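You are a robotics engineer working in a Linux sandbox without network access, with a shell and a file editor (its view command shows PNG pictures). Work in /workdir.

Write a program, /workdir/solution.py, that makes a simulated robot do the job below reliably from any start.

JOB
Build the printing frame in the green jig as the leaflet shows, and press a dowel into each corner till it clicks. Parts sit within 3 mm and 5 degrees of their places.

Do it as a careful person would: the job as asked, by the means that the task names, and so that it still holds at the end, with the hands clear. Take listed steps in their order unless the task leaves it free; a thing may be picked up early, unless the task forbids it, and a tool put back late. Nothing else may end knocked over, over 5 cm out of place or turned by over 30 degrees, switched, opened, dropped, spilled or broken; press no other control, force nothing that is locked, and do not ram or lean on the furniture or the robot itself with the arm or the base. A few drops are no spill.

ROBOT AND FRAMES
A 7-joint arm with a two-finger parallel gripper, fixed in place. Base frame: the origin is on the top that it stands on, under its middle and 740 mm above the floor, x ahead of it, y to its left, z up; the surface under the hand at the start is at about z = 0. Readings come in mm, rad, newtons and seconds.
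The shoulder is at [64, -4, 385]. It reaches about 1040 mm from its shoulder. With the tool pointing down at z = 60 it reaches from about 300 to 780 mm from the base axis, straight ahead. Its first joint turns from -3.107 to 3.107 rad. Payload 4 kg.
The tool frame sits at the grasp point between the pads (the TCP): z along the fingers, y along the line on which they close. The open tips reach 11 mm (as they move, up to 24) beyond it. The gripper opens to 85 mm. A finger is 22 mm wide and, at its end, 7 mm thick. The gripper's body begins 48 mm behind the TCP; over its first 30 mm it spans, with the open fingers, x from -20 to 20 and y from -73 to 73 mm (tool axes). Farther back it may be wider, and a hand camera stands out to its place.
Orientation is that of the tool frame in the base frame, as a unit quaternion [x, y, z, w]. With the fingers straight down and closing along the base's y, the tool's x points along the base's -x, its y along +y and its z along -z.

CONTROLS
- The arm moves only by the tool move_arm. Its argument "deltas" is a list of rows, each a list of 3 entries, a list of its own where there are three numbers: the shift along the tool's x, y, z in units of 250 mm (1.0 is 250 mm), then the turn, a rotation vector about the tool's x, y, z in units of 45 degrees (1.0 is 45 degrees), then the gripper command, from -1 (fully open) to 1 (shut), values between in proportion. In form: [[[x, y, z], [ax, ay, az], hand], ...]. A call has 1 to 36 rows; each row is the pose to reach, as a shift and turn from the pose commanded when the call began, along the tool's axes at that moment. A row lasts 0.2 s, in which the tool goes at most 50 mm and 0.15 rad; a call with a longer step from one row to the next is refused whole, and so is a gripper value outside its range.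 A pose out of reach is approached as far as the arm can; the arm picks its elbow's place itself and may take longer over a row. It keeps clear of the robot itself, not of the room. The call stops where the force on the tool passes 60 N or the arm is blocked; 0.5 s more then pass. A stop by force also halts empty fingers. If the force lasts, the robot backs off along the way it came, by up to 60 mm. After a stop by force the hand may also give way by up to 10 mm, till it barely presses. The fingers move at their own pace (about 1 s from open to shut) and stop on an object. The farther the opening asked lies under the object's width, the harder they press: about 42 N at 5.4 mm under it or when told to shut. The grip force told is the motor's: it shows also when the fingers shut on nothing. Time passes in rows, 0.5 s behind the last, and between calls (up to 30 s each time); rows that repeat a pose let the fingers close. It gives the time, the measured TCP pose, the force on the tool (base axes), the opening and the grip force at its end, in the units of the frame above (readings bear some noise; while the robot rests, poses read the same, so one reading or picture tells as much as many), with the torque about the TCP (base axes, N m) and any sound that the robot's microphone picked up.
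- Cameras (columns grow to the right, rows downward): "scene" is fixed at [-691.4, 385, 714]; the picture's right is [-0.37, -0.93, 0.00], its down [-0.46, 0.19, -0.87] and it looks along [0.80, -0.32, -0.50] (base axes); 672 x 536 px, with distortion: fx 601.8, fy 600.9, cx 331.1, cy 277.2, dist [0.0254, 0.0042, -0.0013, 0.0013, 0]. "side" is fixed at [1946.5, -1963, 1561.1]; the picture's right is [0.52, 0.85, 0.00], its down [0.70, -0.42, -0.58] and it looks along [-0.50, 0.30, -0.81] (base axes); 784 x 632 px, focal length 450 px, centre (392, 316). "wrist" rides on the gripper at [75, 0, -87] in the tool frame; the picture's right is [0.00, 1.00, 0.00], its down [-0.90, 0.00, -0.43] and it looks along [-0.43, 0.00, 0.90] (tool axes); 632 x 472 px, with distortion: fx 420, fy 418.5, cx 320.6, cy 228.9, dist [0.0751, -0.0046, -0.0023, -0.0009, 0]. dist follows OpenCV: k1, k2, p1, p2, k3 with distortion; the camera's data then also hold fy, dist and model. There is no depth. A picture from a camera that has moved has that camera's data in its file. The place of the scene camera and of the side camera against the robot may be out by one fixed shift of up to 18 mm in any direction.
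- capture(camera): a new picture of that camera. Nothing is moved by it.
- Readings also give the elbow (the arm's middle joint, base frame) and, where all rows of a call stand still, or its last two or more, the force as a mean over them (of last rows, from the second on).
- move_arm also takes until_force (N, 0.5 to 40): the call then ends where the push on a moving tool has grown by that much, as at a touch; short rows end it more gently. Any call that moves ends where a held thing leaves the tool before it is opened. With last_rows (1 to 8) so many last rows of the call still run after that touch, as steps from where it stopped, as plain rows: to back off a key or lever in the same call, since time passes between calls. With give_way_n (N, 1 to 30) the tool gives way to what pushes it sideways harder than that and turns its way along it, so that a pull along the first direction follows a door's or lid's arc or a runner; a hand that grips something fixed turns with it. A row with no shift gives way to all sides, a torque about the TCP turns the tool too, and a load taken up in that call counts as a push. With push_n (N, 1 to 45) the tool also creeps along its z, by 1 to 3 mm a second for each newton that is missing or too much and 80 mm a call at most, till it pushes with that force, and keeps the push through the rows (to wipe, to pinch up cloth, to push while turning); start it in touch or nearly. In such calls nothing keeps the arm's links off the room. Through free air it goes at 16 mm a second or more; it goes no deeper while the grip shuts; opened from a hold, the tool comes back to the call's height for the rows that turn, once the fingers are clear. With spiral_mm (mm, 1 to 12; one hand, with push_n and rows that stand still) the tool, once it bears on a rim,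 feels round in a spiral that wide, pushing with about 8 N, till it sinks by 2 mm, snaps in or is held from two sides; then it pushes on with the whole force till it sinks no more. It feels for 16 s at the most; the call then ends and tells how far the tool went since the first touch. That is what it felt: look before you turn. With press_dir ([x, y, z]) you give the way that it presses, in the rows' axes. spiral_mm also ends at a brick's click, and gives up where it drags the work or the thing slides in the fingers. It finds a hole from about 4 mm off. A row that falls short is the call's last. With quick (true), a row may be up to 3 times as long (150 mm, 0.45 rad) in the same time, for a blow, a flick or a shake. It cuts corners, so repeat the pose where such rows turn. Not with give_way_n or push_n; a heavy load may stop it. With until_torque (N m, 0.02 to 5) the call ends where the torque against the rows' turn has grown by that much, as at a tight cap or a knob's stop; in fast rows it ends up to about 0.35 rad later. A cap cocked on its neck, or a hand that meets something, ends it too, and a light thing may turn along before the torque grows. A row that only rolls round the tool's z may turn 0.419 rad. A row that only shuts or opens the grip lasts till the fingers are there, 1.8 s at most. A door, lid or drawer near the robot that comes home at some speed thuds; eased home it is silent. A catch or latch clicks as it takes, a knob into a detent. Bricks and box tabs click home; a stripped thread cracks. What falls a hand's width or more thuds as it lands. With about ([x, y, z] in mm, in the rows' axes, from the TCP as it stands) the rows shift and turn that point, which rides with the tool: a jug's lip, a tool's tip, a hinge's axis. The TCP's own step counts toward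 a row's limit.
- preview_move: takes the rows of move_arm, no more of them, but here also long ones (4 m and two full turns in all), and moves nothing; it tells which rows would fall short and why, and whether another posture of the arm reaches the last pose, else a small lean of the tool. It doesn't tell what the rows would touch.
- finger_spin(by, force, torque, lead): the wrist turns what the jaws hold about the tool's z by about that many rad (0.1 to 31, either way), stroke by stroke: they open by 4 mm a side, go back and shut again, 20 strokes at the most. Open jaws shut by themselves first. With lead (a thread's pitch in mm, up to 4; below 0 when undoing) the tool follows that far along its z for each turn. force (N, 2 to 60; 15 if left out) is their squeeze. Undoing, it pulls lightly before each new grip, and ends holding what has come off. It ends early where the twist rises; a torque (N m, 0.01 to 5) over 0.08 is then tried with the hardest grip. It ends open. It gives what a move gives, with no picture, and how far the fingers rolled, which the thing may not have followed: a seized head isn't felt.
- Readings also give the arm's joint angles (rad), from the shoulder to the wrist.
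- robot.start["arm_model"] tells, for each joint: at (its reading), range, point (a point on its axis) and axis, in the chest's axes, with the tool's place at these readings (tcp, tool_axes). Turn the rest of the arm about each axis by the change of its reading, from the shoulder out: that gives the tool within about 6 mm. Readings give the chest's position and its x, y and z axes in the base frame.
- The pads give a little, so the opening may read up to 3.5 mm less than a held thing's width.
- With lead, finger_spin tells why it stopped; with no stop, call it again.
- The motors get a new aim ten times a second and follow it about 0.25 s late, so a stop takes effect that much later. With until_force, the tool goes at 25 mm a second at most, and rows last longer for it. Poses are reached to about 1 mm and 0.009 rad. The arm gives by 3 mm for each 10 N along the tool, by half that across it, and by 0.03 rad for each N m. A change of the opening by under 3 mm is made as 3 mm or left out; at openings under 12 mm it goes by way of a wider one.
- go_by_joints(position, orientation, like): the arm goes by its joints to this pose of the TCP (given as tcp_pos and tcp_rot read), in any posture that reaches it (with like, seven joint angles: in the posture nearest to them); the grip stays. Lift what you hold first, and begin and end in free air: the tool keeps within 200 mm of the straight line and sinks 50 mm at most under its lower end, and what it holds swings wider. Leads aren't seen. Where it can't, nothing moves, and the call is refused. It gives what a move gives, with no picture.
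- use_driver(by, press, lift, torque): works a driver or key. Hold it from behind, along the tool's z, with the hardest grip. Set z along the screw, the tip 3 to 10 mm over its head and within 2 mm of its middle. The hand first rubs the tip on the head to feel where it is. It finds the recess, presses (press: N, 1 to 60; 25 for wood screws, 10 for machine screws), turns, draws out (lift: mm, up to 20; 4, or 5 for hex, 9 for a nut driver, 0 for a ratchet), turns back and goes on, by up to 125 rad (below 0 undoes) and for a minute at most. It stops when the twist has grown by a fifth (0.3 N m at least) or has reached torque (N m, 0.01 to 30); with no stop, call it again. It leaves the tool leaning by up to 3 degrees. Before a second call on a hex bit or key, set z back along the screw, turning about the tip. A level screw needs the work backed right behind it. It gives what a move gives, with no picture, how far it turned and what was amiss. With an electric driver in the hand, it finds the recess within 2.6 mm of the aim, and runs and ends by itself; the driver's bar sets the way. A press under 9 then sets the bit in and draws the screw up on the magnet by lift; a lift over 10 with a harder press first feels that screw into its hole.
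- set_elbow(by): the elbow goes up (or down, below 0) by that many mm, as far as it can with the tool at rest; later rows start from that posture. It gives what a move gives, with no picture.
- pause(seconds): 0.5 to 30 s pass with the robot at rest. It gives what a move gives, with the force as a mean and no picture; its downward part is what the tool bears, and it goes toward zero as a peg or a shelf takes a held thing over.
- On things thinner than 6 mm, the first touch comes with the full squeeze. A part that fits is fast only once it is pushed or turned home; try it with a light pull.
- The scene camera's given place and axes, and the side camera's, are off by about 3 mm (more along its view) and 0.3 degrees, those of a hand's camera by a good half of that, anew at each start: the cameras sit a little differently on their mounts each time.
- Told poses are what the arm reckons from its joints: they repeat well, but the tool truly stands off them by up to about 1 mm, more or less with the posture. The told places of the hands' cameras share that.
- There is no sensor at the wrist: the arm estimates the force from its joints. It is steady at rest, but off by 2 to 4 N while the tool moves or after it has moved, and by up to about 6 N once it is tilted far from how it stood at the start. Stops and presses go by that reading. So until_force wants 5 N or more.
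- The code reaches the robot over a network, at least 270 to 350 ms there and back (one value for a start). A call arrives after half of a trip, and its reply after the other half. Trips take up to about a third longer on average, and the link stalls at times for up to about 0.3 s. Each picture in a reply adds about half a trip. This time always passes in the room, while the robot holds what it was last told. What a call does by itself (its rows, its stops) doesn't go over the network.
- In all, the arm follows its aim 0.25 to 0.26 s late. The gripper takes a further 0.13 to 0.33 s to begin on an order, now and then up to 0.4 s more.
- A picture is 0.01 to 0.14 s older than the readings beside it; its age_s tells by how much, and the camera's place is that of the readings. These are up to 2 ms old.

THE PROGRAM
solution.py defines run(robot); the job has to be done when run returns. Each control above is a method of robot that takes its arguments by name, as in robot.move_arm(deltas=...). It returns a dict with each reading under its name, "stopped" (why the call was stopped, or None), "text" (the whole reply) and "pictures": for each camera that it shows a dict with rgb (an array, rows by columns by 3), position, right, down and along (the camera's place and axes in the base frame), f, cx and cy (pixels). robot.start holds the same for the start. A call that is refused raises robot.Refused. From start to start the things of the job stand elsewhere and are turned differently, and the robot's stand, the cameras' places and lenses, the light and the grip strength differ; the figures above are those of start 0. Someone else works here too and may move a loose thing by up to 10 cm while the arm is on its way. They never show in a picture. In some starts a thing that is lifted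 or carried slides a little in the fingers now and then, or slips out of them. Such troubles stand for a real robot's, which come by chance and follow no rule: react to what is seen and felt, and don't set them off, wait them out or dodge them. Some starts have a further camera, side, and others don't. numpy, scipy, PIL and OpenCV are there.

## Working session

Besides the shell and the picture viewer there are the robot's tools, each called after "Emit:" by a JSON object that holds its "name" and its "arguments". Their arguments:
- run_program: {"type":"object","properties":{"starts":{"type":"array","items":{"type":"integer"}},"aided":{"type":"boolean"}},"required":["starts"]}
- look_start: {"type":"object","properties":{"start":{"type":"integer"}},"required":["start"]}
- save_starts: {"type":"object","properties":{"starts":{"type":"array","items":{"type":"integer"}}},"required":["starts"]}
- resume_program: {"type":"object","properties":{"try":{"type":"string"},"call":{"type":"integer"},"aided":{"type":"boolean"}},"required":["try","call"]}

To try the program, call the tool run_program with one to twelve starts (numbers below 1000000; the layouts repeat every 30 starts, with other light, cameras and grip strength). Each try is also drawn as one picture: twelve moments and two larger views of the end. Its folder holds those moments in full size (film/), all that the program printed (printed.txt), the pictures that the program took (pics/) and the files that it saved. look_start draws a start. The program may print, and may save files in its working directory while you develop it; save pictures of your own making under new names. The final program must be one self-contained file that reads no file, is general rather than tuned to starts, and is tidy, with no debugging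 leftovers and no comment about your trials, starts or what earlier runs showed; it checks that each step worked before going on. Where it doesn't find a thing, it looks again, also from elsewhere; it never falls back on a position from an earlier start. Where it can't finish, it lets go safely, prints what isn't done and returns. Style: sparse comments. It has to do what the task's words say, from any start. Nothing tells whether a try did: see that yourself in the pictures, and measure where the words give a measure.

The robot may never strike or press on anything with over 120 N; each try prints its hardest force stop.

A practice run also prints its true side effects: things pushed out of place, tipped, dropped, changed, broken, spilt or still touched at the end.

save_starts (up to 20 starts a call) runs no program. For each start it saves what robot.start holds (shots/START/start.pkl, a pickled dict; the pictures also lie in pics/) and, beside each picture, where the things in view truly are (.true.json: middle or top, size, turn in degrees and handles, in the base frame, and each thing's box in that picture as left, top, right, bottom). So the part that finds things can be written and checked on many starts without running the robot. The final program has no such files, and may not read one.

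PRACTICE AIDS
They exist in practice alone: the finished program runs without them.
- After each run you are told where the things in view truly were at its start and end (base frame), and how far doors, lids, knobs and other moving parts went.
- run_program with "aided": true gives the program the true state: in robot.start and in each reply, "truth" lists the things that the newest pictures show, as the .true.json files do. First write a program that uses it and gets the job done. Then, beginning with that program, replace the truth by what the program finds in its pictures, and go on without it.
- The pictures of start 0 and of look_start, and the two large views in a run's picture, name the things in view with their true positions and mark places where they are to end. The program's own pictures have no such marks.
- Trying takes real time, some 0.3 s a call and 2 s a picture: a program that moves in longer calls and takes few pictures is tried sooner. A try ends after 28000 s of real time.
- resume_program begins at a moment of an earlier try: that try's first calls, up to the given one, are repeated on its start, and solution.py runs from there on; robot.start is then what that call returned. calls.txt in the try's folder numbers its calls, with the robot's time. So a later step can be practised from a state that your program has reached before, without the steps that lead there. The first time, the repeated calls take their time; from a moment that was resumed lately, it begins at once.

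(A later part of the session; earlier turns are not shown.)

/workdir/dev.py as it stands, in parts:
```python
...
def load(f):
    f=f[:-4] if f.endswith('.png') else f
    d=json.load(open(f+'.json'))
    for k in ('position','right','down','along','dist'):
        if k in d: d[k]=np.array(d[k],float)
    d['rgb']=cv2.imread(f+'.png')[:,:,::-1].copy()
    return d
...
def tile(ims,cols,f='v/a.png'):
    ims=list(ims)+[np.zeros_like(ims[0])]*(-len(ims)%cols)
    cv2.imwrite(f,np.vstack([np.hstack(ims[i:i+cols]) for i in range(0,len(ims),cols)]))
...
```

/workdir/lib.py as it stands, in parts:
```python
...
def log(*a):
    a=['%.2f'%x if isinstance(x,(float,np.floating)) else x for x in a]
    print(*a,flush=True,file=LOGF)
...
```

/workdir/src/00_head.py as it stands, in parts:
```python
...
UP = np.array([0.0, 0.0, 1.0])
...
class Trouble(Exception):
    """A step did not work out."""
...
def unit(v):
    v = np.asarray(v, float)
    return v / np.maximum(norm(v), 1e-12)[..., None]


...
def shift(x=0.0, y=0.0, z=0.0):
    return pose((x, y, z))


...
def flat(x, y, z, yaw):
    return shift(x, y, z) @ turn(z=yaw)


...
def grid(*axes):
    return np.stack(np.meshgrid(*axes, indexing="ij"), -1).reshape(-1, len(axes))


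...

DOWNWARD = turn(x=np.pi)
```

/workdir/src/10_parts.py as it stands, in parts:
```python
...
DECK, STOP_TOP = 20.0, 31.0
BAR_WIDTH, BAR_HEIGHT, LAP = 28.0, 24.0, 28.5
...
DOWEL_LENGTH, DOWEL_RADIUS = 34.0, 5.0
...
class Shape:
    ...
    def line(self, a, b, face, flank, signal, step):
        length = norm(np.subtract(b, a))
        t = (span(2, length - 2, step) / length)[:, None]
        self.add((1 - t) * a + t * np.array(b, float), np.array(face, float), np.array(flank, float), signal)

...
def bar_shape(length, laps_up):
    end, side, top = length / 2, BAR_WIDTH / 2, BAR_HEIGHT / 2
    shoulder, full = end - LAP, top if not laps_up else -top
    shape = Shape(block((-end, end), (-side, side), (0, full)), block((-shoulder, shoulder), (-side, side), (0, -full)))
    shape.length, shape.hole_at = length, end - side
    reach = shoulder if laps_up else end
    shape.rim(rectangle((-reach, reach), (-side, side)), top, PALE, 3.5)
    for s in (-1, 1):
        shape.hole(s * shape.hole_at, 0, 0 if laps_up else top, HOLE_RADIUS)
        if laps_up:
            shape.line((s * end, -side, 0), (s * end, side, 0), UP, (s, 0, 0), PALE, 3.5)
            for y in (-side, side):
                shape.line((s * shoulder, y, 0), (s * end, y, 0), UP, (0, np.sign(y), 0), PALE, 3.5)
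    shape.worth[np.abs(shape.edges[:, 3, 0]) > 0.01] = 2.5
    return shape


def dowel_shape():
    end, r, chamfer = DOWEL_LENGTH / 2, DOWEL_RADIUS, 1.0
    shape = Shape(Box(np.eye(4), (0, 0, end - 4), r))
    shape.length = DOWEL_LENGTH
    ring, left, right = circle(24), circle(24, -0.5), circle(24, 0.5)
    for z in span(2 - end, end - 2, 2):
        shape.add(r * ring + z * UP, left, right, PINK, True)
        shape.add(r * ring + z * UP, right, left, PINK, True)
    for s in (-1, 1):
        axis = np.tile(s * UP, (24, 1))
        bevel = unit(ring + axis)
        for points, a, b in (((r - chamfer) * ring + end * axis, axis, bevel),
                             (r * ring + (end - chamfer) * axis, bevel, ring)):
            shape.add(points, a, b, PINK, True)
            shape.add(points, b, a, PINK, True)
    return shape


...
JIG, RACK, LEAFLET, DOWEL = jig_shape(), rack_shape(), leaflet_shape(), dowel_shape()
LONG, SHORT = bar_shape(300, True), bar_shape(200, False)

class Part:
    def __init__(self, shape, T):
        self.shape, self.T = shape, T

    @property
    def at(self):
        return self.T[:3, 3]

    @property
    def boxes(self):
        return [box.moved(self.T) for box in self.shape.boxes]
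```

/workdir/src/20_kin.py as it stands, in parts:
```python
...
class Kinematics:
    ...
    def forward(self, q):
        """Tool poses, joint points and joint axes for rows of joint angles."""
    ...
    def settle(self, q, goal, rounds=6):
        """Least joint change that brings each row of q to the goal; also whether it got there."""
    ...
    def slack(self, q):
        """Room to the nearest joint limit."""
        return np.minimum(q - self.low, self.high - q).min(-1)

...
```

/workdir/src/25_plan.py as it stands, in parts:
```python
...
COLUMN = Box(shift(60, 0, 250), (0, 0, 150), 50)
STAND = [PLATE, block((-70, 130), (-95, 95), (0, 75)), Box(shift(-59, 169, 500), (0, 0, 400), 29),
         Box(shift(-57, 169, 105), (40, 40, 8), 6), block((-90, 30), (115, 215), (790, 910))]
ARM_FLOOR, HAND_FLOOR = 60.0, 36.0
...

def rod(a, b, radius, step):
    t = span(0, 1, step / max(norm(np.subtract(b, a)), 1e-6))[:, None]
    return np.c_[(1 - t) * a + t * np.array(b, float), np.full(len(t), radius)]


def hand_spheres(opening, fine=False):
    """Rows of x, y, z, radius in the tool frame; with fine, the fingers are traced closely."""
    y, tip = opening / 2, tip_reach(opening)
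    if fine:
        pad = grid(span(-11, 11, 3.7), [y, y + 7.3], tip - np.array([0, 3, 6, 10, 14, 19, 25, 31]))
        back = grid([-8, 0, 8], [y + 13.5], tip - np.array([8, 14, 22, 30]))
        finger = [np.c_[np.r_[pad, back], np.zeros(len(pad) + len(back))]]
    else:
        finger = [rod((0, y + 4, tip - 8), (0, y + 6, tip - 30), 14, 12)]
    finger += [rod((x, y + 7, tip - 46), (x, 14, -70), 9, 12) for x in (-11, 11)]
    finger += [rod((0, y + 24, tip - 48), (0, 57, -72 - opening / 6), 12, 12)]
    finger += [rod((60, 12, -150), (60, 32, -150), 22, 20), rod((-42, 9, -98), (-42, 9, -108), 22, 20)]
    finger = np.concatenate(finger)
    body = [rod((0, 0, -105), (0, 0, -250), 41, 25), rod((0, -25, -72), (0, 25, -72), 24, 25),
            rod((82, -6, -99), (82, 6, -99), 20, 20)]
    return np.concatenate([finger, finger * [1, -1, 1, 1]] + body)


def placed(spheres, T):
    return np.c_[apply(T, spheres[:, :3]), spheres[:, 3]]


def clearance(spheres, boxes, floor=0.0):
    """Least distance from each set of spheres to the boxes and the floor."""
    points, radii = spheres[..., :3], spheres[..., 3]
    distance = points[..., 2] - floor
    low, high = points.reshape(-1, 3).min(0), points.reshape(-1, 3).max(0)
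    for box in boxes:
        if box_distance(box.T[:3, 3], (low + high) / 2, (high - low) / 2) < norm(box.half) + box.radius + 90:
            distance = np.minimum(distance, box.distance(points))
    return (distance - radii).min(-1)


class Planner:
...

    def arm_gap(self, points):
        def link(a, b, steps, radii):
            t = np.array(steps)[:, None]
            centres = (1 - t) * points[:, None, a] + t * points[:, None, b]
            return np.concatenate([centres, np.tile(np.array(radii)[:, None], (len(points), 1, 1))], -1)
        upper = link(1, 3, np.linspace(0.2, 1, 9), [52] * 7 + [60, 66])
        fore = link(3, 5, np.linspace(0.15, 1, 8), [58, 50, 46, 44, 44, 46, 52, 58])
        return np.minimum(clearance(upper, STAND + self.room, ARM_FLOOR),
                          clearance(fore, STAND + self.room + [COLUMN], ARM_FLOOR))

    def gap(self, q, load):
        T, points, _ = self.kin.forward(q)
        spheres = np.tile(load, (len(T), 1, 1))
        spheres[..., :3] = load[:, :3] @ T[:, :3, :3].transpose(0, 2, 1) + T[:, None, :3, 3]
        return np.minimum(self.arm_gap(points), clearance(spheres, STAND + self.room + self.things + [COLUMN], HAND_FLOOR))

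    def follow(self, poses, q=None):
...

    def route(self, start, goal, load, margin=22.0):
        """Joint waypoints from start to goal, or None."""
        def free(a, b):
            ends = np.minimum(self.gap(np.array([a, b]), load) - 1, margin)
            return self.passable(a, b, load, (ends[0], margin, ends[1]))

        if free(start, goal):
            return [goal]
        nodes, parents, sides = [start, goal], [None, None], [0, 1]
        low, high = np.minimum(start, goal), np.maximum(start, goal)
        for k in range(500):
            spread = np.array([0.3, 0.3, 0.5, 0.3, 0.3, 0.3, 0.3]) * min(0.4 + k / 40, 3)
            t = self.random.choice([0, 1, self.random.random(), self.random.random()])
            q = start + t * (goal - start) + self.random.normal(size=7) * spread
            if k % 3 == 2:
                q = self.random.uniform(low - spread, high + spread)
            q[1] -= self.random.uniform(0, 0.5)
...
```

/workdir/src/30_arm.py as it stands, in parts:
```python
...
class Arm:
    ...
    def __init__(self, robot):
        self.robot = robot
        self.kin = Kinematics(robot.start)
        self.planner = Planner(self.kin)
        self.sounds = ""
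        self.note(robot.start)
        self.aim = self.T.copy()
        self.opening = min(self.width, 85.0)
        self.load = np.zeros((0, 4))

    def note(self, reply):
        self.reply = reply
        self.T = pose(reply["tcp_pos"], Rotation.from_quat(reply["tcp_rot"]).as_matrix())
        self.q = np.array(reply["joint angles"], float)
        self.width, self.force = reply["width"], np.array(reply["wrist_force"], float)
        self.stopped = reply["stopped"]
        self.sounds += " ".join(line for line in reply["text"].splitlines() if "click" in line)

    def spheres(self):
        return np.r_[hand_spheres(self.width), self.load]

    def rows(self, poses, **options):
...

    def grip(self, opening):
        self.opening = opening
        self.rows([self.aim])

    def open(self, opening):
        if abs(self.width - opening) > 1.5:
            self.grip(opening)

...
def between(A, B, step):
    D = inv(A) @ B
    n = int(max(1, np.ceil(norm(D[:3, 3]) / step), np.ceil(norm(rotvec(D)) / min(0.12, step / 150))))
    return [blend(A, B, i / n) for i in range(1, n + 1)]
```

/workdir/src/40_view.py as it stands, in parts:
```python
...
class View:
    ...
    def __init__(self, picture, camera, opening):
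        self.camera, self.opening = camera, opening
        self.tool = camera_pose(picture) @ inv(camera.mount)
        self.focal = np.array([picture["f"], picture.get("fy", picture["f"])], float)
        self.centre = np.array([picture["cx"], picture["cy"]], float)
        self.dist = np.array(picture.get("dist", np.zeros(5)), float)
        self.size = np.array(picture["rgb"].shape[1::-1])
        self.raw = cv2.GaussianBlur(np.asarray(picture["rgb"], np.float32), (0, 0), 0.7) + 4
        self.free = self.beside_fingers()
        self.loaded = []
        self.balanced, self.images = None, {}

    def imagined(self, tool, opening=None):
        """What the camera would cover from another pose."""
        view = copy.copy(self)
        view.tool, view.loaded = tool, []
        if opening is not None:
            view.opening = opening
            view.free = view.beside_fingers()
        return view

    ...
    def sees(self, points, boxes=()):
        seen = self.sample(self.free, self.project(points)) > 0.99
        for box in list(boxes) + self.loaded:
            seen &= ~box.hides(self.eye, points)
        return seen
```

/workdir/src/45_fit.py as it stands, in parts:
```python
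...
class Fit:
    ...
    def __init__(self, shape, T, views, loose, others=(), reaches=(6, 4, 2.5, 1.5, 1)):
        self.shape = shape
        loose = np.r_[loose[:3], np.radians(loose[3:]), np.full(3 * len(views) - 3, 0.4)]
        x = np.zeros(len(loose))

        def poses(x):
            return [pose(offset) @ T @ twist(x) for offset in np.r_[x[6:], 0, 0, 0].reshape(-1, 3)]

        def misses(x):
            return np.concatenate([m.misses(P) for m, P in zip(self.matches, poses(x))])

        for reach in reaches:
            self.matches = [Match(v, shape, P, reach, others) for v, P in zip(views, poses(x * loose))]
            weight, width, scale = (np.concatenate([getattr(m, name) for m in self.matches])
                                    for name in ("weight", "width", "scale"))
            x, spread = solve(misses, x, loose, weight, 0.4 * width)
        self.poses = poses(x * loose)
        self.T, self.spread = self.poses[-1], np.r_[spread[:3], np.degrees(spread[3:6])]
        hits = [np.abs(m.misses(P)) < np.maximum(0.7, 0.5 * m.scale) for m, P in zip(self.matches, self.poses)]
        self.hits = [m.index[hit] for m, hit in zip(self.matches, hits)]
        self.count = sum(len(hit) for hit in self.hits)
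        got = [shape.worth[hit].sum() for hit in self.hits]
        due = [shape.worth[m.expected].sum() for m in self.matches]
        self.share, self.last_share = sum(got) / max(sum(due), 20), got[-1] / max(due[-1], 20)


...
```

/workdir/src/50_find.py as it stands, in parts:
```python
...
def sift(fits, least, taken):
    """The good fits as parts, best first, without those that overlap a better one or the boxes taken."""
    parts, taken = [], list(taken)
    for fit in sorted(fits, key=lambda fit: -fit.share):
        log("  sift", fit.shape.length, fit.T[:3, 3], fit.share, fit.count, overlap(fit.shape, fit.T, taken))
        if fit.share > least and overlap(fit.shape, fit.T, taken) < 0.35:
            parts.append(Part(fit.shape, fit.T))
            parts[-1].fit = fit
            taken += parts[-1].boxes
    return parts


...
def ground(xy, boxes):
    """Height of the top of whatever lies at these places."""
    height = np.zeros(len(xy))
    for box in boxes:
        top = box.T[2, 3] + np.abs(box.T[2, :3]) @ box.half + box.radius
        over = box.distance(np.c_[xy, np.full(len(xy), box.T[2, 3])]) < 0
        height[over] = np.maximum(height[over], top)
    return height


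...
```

```bash
cd /workdir && cat runs/006_start28/printed.txt | head -60; cat runs/006_start28/calls.txt | head -40; cat exp_common.py | head -60
```

```text
go t 1.3 [276.2 368.1 350.9] err [-0.2  0.1  0.1] [0. 0. 0.] F [-0.2, 0.0, -0.3] M [-0.02, -0.04, 0.0] w 48.3 0.0  {'mean force': [-0.15, 0.02, -0.19]}
joint t 8.3 [ 62. 351. 134.] err [-0.3 -0.7  0.3] [-0.16  0.   -0.08] F [0.6, 0.2, 0.8] M [0.09, 0.06, -0.05] w 48.3 0.1  {}
   q [ 1.56  0.59 -0.    2.17  0.    0.38  0.01] dq [ 0.02 -0.    0.02 -0.   -0.03  0.01  0.03] maxstep 2.07 dt 7.0
go t 10.2 [ 62. 351.  34.] err [ 0.1 -0.2 -0.5] [-0.16  0.   -0.08] F [-0.2, 1.7, 1.6] M [-0.33, -0.05, -0.1] w 48.3 0.1  {}
go t 11.8 [ 62. 351.  34.] err [ 0.3 -0.6  0.1] [-0.16  0.   -0.08] F [-0.5, 1.4, 1.1] M [-0.28, -0.23, -0.12] w 28.2 37.9  {'mean force': [-0.45, 1.65, 1.2]}
go t 13.6 [ 62. 351.  94.] err [ 0.1 -0.3 -0.6] [ 0.65  0.   -0.16] F [-0.9, -0.9, -3.3] M [0.31, -0.05, -0.05] w 28.2 38.3  {}
joint t 18.0 [325. 376. 108.] err [0.3 0.3 0.3] [0.11 0.   0.11] F [-2.3, 0.9, -0.3] M [-0.23, -0.31, -0.03] w 28.2 37.9  {}
   q [ 0.95  0.78 -0.    1.81  0.    0.55 -0.95] dq [ 0.01 -0.    0.01  0.   -0.02 -0.    0.02] maxstep 0.99 dt 4.4
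go t 19.8 [325. 376.  64.] err [-0.1 -0.3 -0.4] [0.11 0.23 0.11] F [0.6, -0.1, 0.9] M [-0.11, 0.29, -0.11] w 28.2 37.7  {}
go t 20.8 [325. 376.  64.] err [-0.2 -0.1 -0.2] [0.23 0.11 0.11] F [0.5, 0.4, 0.3] M [-0.21, 0.32, -0.07] w 28.2 38.0  {'mean force': [0.6, 0.48, 0.33]}
go t 22.8 [325. 376.  45.] err [ 1.  -0.2 15.3] [-0.11  0.34  0.11] F [1.4, 0.5, 0.0] M [-0.12, 0.33, -0.25] w 28.2 38.0 stopped in row 2: the force on the tool changed by as much as was asked; the commanded pose now lies on the row's line, as far along as the tool got {'stopped in row 2': "the force on the tool changed by as much as was asked; the commanded pose now lies on the row's line, as far along as the tool got"}
go t 24.4 [326.  375.8  60.3] err [-1.1  0.5  0. ] [-0.23  0.    0.11] F [0.5, 0.4, 1.6] M [-0.08, 0.12, -0.01] w 48.0 0.1  {'mean force': [0.76, 0.57, 1.0]}
go t 25.8 [325. 376. 128.] err [-0.7  0.   0.6] [-0.23  0.    0.11] F [1.3, 0.7, 0.0] M [-0.28, 0.17, -0.27] w 48.0 0.1  {}
     long frame bar [-4.0, 351.0, 18.0] 90.0 0
     long frame bar [327.0, 375.0, 44.0] 0.0 2
     long bar board [29.0, 351.0, 3.0] 0.0 0
go t 27.9 [325. 376. 128.] err [-0.7  0.   0.1] [-0.23  0.    0.11] F [1.3, 0.7, 0.0] M [-0.27, 0.16, -0.27] w 48.0 0.1  {'mean force': [1.16, 0.57, 0.13]}
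joint t 31.1 [ -4. 351. 134.] err [-0.2 -0.4  0.2] [ 0.24 -0.08  0.  ] F [1.0, 1.3, 1.1] M [-0.29, 0.31, -0.06] w 48.0 0.1  {}
   q [ 1.75  0.59 -0.    2.15  0.    0.4  -0.18] dq [ 0.   -0.    0.    0.    0.01 -0.01 -0.01] maxstep 0.78 dt 3.2
go t 33.3 [ -4. 351.  34.] err [ 0.2 -0.2 -0.5] [ 0.08 -0.08 -0.08] F [-0.4, -0.1, 2.8] M [-0.19, -0.08, 0.0] w 48.0 0.0  {}
go t 34.9 [ -4. 351.  34.] err [0.3 0.1 0. ] [ 0.24 -0.08 -0.08] F [-0.1, 0.9, 4.2] M [-0.53, -0.09, -0.04] w 28.2 37.6  {'mean force': [-0.12, -0.02, 2.84]}
go t 36.7 [ -4. 351.  94.] err [ 0.2  0.3 -0.5] [ 1.13  0.   -0.08] F [0.0, 0.6, -3.7] M [0.42, 0.13, -0.03] w 28.2 37.8  {}
joint t 41.0 [325. 204. 108.] err [-0.2  0.3  0.1] [0.11 0.   0.  ] F [-0.4, 1.4, 0.7] M [-0.23, -0.02, -0.11] w 28.2 38.0  {}
   q [ 0.65  0.64 -0.    2.23  0.    0.26 -0.65] dq [ 0.01 -0.    0.01  0.   -0.04 -0.    0.04] maxstep 1.10 dt 4.3
go t 42.7 [325. 204.  64.] err [-0.5 -0.5  0.1] [ 0.    0.57 -0.11] F [0.1, 0.7, 4.6] M [-0.22, 0.39, -0.2] w 28.2 37.2  {}
go t 43.8 [325. 204.  64.] err [-0.6 -0.4  0.4] [ 0.11  0.46 -0.  ] F [-0.1, 0.7, 4.2] M [-0.22, 0.39, -0.22] w 28.2 37.8  {'mean force': [-0.17, 0.67, 4.36]}
go t 45.8 [325. 204.  45.] err [-0.2  0.2 12.2] [ 0.11  0.46 -0.  ] F [0.5, -1.3, 2.1] M [0.25, 0.37, -0.11] w 28.2 37.7 stopped in row 2: the force on the tool changed by as much as was asked; the commanded pose now lies on the row's line, as far along as the tool got {'stopped in row 2': "the force on the tool changed by as much as was asked; the commanded pose now lies on the row's line, as far along as the tool got"}
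go t 47.4 [324.8 204.2  57.2] err [-0.1  0.   0. ] [-0.11 -0.11  0.  ] F [1.6, 0.1, 1.1] M [-0.08, 0.22, 0.1] w 48.0 0.0  {'mean force': [1.31, -0.17, 1.38]}
go t 48.9 [325. 204. 128.] err [ 0.3 -0.8 -0.1] [-0.11 -0.11  0.  ] F [-0.3, 0.4, 0.3] M [0.07, 0.12, -0.05] w 48.0 0.0  {}
     long frame bar [325.0, 204.0, 41.0] 0.0 3
     long frame bar [327.0, 375.0, 44.0] 0.0 2
     long bar board [29.0, 351.0, 3.0] 0.0 0
joint t 55.9 [626. 285. 134.] err [ 0.   0.  -0.5] [-0.08  0.24 -0.16] F [-0.2, -0.2, 2.0] M [-0.09, -0.06, -0.11] w 48.0 0.0  {}
   q [ 0.46  1.03 -0.    1.06  0.    1.05  1.11] dq [ 0.    0.    0.01 -0.01 -0.01  0.01  0.  ] maxstep 1.72 dt 7.0
go t 58.3 [626. 285.  34.] err [ 2.3  1.4 21.8] [ 0.24  0.41 -0.16] F [-10.9, -4.3, 36.0] M [-0.39, 0.56, 0.14] w 41.9 12.3  {}
go t 61.6 [626. 285.  34.] err [ 3.1  4.7 23.6] [ 0.49 -0.65  0.16] F [-10.9, -2.6, 36.3] M [-0.33, 0.22, -0.04] w 0.0 28.6  {'mean force': [-9.76, -3.79, 35.71]}
go t 63.4 [626. 285.  94.] err [-0.3 -1.  -1.6] [0.16 0.   0.  ] F [0.3, 0.3, 1.5] M [-0.03, 0.26, 0.03] w 0.0 30.6 stopped in row 2: the held thing left the tool; the commanded pose is now the measured one {'stopped in row 2': 'the held thing left the tool; the commanded pose is now the measured one'}
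joint t 66.4 [461. 290. 108.] err [ 0.1 -0.8  0.6] [ 0.08 -0.24  0.  ] F [2.7, -1.1, 2.9] M [-0.01, 0.21, 0.09] w 0.0 30.7  {}
   q [ 0.62  0.82 -0.    1.68  0.    0.63  0.95] dq [-0.01 -0.   -0.02  0.    0.02 -0.01 -0.01] maxstep 0.60 dt 3.0
go t 68.2 [461. 290.  64.] err [0.2 0.8 1.8] [ 0.41 -0.24  0.32] F [0.8, -0.6, 5.9] M [0.02, 0.19, 0.15] w 0.0 30.4  {}
go t 70.0 [461. 290.  45.] err [-0.1  0.6 20.2] [ 0.16 -0.16  0.16] F [0.7, -0.1, 2.2] M [0.01, 0.12, 0.0] w 0.0 30.7 stopped in row 1: the force on the tool changed by as much as was asked; the commanded pose now lies on the row's line, as far along as the tool got {'stopped in row 1': "the force on the tool changed by as much as was asked; the commanded pose now lies on the row's line, as far along as the tool got"}
go t 72.0 [460.9 290.6  65.2] err [ 0.  -0.3  0.8] [-0.   -0.16  0.32] F [0.2, 1.5, 1.7] M [-0.21, -0.09, 0.07] w 48.0 0.1  {'mean force': [0.85, 0.98, 1.48]}
go t 73.2 [461. 290. 128.] err [-0.2 -1.1 -0.1] [0.16 0.   0.  ] F [0.1, 0.4, 1.1] M [-0.22, 0.17, -0.19] w 48.0 0.2  {}
     short frame bar [627.0, 286.0, 18.0] 90.0 0
     short frame bar [688.0, 285.0, 18.0] 88.0 0
joint t 77.8 [688. 285. 134.] err [-0.5  0.9 -0.3] [0.16 0.   0.16] F [-2.7, 0.5, 1.3] M [-0.33, -0.22, -0.06] w 47.7 0.0  {}
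   q [ 0.42  1.19 -0.    0.7   0.    1.26  1.15] dq [-0.01 -0.   -0.02  0.    0.02 -0.   -0.01] maxstep 0.98 dt 4.6
go t 80.2 [688. 285.  34.] err [17.8 11.3 48.3] [ 4.54 -3.89  0.  ] F [-2.9, 1.0, 8.7] M [0.11, -0.14, 0.09] w 48.0 0.0 stopped in row 3: the arm was blocked (hand on something outside); the commanded pose is now the measured one {'stops so far': 1, 'stopped in row 3': 'the arm was blocked (hand on something outside); the commanded pose is now the measured one'}
go t 82.0 [705.8 296.3  82.3] err [ 0.7 -0.4  0.5] [ 4.3  -3.65  0.16] F [-3.0, 0.0, 8.9] M [0.2, -0.09, -0.12] w 0.0 30.4  {'mean force': [-2.99, 0.31, 9.06], 'stops so far': 1}
go t 83.6 [688. 285.  94.] err [-2.9 -1.9 -8.8] [ 3.73 -2.76 -0.08] F [2.3, 0.0, 2.5] M [0.03, 0.34, 0.02] w 0.0 30.7  {'stops so far': 1}
joint t 88.6 [189. 290. 108.] err [6.4 6.  5.2] [ 1.3   1.78 -2.27] F [15.1, 7.1, 12.2] M [-0.14, 1.59, -1.06] w 0.0 30.8  {'stops so far': 1}
   q [ 1.15  0.63 -0.    2.29  0.    0.22  0.42] dq [-0.08 -0.01 -0.05 -0.02 -0.04  0.03  0.04] maxstep 1.40 dt 5.0
go t 90.6 [189. 290.  64.] err [15.1 12.2 27.7] [ 4.46  2.68 -3.08] F [0.5, 0.4, 1.7] M [0.02, 0.17, -0.08] w 0.0 0.0 stopped in row 2: the force on the tool passed its limit at 76 N (the readings are from after the stop); the commanded pose is now the measured one {'stops so far': '2, the hardest at 76 N', 'stopped in row 2': 'the force on the tool passed its limit at 76 N (the readings are from after the stop); the commanded pose is now the measured one'}
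go t 92.4 [189. 290.  45.] err [16.8 13.4 46.1] [ 4.54  2.11 -2.92] F [1.1, -1.1, 2.1] M [-0.01, 0.09, -0.1] w 0.0 0.0 stopped in row 2: the force on the tool changed by as much as was asked; the commanded pose now lies on the row's line, as far along as the tool got {'stops so far': '2, the hardest at 76 N', 'stopped in row 2': "the force on the tool changed by as much as was asked; the commanded pose now lies on the row's line, as far along as the tool got"}
go t 94.3 [205.8 303.4  91.1] err [1.  0.8 1.8] [ 4.38  0.49 -2.84] F [2.6, 0.0, 4.6] M [-0.23, -0.92, 0.15] w 46.1 0.1  {'mean force': [2.19, -0.43, 3.6], 'stops so far': '2, the hardest at 76 N'}
go t 95.5 [189. 290. 128.] err [ 0.2 -2.9 -0.4] [ 4.38  1.95 -2.92] F [0.6, 1.1, 0.6] M [-0.23, 0.04, -0.22] w 48.0 0.1  {'stops so far': '2, the hardest at 76 N'}
     short frame bar [627.0, 286.0, 18.0] 90.0 0
     short frame bar [705.0, 284.0, 18.0] 96.0 0
1 1.3 s move_arm
2 8.3 s go_by_joints
3 8.6 s capture
4 10.2 s move_arm
5 11.8 s move_arm
6 12.2 s capture
7 13.6 s move_arm
8 14.0 s capture
9 18.0 s go_by_joints
10 18.3 s capture
11 19.8 s move_arm
12 20.8 s move_arm
13 21.1 s capture
14 22.8 s move_arm
15 24.4 s move_arm
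16 25.8 s move_arm
17 26.1 s capture
18 26.6 s capture
19 27.9 s move_arm
20 31.1 s go_by_joints
21 31.4 s capture
22 33.3 s move_arm
23 34.9 s move_arm
24 35.2 s capture
25 36.7 s move_arm
26 37.0 s capture
27 41.0 s go_by_joints
28 41.3 s capture
29 42.7 s move_arm
30 43.8 s move_arm
31 44.1 s capture
32 45.8 s move_arm
33 47.4 s move_arm
34 48.9 s move_arm
35 49.2 s capture
36 49.7 s capture
37 55.9 s go_by_joints
38 56.2 s capture
39 58.3 s move_arm
40 61.6 s move_arm
exec(open('/workdir/src/00_head.py').read()); exec(open('/workdir/src/20_kin.py').read())
import time
np.set_printoptions(precision=2,suppress=True,linewidth=200)
class A:
    def __init__(s,robot):
        s.r=robot; s.k=Kinematics(robot.start); s.note(robot.start); s.cmd=s.T.copy(); s.g=-1
    def note(s,r):
        s.last=r; s.T=pose(r['tcp_pos'],Rotation.from_quat(r['tcp_rot']).as_matrix()); s.q=np.array(r['joint angles'])
    def rep(s,tag,T):
        r=s.last
        print(tag,'t',r['clock'],T[:3,3],'err',s.T[:3,3]-T[:3,3],np.degrees(rotvec(s.T@inv(T))),'F',r['wrist_force'],'M',r['moment'],'w',r['width'],r['grasp_force'],(r['stopped'] or '')[:200],{k:v for k,v in r.items() if k not in ('stopped','text','clock','tcp_pos','tcp_rot','wrist_force','moment','width','grasp_force','joint angles','elbow','chest position','chest axes','truth','pictures',"joints allow a turn about the tool's z of")})
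    def rows(s,Ts):
        out=[]
        for T in Ts:
            D=inv(s.cmd)@T; out.append([list(D[:3,3]/250),list(rotvec(D)/(np.pi/4)),s.g])
        return out
    def go(s,T,step=40,hold=0,**kw):
        D=inv(s.cmd)@T
        n=int(max(1,np.ceil(norm(D[:3,3])/step),np.ceil(norm(rotvec(D))/0.13)))
        s.path([blend(s.cmd,T,i/n) for i in range(1,n+1)]+[T]*hold,**kw)
    def path(s,Ts,**kw):
        T=Ts[-1]
        s.note(s.r.move_arm(deltas=s.rows(Ts),**kw)); s.rep('go',T)
        s.cmd=T.copy() if not (s.last['stopped'] or 'push_n' in kw) else pose(s.T[:3,3],T[:3,:3])
    def joint(s,T):
        Q=s.k.postures(T); c=np.abs(Q-s.q).sum(1)*0.3+np.abs(Q[:,2])+3*np.maximum(0,.4-s.k.slack(Q))+3*np.maximum(0,.4-abs(Q[:,5])); q=Q[c.argmin()]
        t=time.time();c0=s.last['clock'];q0=s.q
        s.note(s.r.go_by_joints(position=list(T[:3,3]),orientation=list(Rotation.from_matrix(T[:3,:3]).as_quat()),like=list(q)))
        s.rep('joint',T); print('   q',q,'dq',s.q-q,'maxstep %.2f'%abs(q-q0).max(),'dt %.1f'%(s.last['clock']-c0)); s.cmd=T.copy()
    def shot(s,c='wrist'):
        r=s.r.capture(camera=c); return r
    def grip(s,w):
        s.g=float(np.clip(1-2*w/85.,-1,1)); s.go(s.cmd)
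    def truth(s,name):
        for t in s.shot('scene')['truth']:
            if name in t['name']: print('    ',t['name'],t['centre'],t['yaw'],t['tilt'])
```

```bash
cd /workdir && python3 - <<'E'
import re
def sub(f,a,b,n=1):
    s=open(f).read(); assert a in s,(f,a); open(f,'w').write(s.replace(a,b) if n==0 else s.replace(a,b,n))
sub('src/40_view.py','        self.loaded = []\n','')
sub('src/40_view.py','view.tool, view.loaded = tool, []','view.tool = tool')
sub('src/40_view.py','for box in list(boxes) + self.loaded:','for box in boxes:')
sub('src/10_parts.py','''class Part:
    def __init__(self, shape, T):
        self.shape, self.T = shape, T
''','''class Part:
    def __init__(self, shape, T, views=()):
        self.shape, self.T, self.views = shape, T, list(views)

    def moved(self, T):
        return Part(self.shape, T @ self.T)
''')
open('src/10_parts.py','a').write('''

# The places of the parts in the jig's frame, in the leaflet's order.
SLOTS = ([Part(LONG, shift(0, v, DECK + BAR_HEIGHT / 2)) for v in (-86, 86)]
         + [Part(SHORT, flat(u, 0, DECK + BAR_HEIGHT / 2, np.pi / 2)) for u in (-136, 136)]
         + [Part(DOWEL, shift(u, v, DECK + DOWEL_LENGTH / 2)) for u, v in grid([-136, 136], [-86, 86])])


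def slots_for(shape):
    return [slot for slot in SLOTS if slot.shape is shape]
''')
sub('src/10_parts.py','''    shape.length, shape.hole_at = length, end - side
''','''    shape.length, shape.hole_at, shape.width = length, end - side, BAR_WIDTH
    shape.name = "long bar" if laps_up else "short bar"
    shape.spheres = np.concatenate([rod((-x + 6, y, z), (x - 6, y, z), 6, 12) for y in (-8, 8)
                                    for x, z in ((end, full / 2), (shoulder, -full / 2))])
''')
sub('src/10_parts.py','''    shape.length = DOWEL_LENGTH
''','''    shape.name, shape.length, shape.width = "dowel", DOWEL_LENGTH, 2 * r
    shape.spheres = rod((r - end) * UP, (end - r) * UP, r, 5)
''')
s=open('src/25_plan.py').read()
rod=s[s.index('def rod('):s.index('def hand_spheres')]
sub('src/25_plan.py',rod,'')
sub('src/00_head.py','DOWNWARD = ',rod+'DOWNWARD = ')
sub('src/25_plan.py','''def clearance(''','''def swept(spheres, poses):
    poses = np.asarray(poses)
    moved = np.tile(spheres, (len(poses), 1, 1))
    moved[..., :3] = spheres[:, :3] @ poses[:, :3, :3].transpose(0, 2, 1) + poses[:, None, :3, 3]
    return moved


def clearance(''')
sub('src/25_plan.py','''        spheres = np.tile(load, (len(T), 1, 1))
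        spheres[..., :3] = load[:, :3] @ T[:, :3, :3].transpose(0, 2, 1) + T[:, None, :3, 3]
        return np.minimum(self.arm_gap(points), clearance(spheres, STAND + self.room + self.things + [COLUMN], HAND_FLOOR))
''','''        return np.minimum(self.arm_gap(points), clearance(swept(load, T), self.fixed() + self.things, HAND_FLOOR))
''')
sub('src/25_plan.py','''    def arm_gap(self''','''    def fixed(self):
        return STAND + [COLUMN] + self.room

    def arm_gap(self''')
sub('src/25_plan.py','clearance(fore, STAND + self.room + [COLUMN], ARM_FLOOR)','clearance(fore, self.fixed(), ARM_FLOOR)')
sub('src/25_plan.py','''        if free(start, goal):
            return [goal]
''','''        for rise in (0, 25, 60, 120, 200):
            path = self.level_path(start, goal, rise)
            if all(free(a, b) for a, b in zip(path, path[1:])):
                return path[1:]
''')
sub('src/25_plan.py','''    def route(self''','''    def level_path(self, start, goal, rise):
        """Waypoints on the straight joint move, shifted so that the tool keeps its height or rises by so much."""
        t = np.linspace(0, 1, 2 + int(np.abs(goal - start).max() / 0.9 + (rise > 0)))[:, None]
        path = start + t * (goal - start)
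        T = self.kin.forward(path)[0]
        for k in range(1, len(path) - 1):
            T[k, 2, 3] = (1 - t[k, 0]) * T[0, 2, 3] + t[k, 0] * T[-1, 2, 3] + rise
            q, there = self.kin.settle(path[k], T[k])
            if there[0] and self.kin.slack(q[0]) > 0.05:
                path[k] = q[0]
        return list(path)

    def route(self''')
sub('src/30_arm.py','''        self.load = np.zeros((0, 4))
''','''        self.held = None
''')
sub('src/30_arm.py','''        return np.r_[hand_spheres(self.width), self.load]
''','''        return np.r_[hand_spheres(self.width), load_spheres(self.held)]
''')
sub('src/25_plan.py','''def swept(''','''def load_spheres(held):
    return placed(held.shape.spheres, held.T) if held else np.zeros((0, 4))


def swept(''')
sub('src/30_arm.py','''        self.stopped = reply["stopped"]
''','''        self.stopped = reply["stopped"]
        log("   .", reply["clock"], self.T[:3, 3], self.T[:3, 2], "F", self.force, "w", self.width, (self.stopped or "")[:70], extras(reply))
''')
sub('src/30_arm.py','''    def grip(self''','''    def path(self, corners, step=30.0):
        poses = trace([self.aim] + list(corners), step)[1:]
        if not all(self.rows(poses[i:i + 36]) for i in range(0, len(poses), 36)):
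            raise Trouble("a move was stopped")

    def touch(self, goal, force, step=5.0):
        """Moves toward the goal until something pushes back; True where something did."""
        direction = unit(goal[:3, 3] - self.aim[:3, 3])
        for _ in range(4):
            before = self.T[:3, 3]
            if self.line(goal, step, until_force=force):
                return False
            if "changed" not in self.stopped or (self.T[:3, 3] - before) @ direction < 1.5:
                return True
            if -self.force @ direction > 0.5 * force + 3:
                return True
        return True

    def grip(self''')
open('src/30_arm.py','a').write('''

def trace(corners, step):
    return corners[:1] + [T for A, B in zip(corners, corners[1:]) for T in between(A, B, step)]
''')
sub('src/50_find.py','''parts.append(Part(fit.shape, fit.T))
            parts[-1].fit = fit
''','''parts.append(Part(fit.shape, fit.T, fit.views))
''')
sub('src/45_fit.py','self.shape = shape\n        loose','self.shape, self.views = shape, views\n        loose')
open('lib.py','a').write('''def extras(r):
    return {k:v for k,v in r.items() if k not in ('stopped','text','clock','tcp_pos','tcp_rot','wrist_force','moment','width','grasp_force','joint angles','elbow','chest position','chest axes','truth','pictures','mean force',"joints allow a turn about the tool's z of")} or ''
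''')
E
grep -n "joints allow" -r runs/006_start28 | head -3
```

```text
(no output)
```

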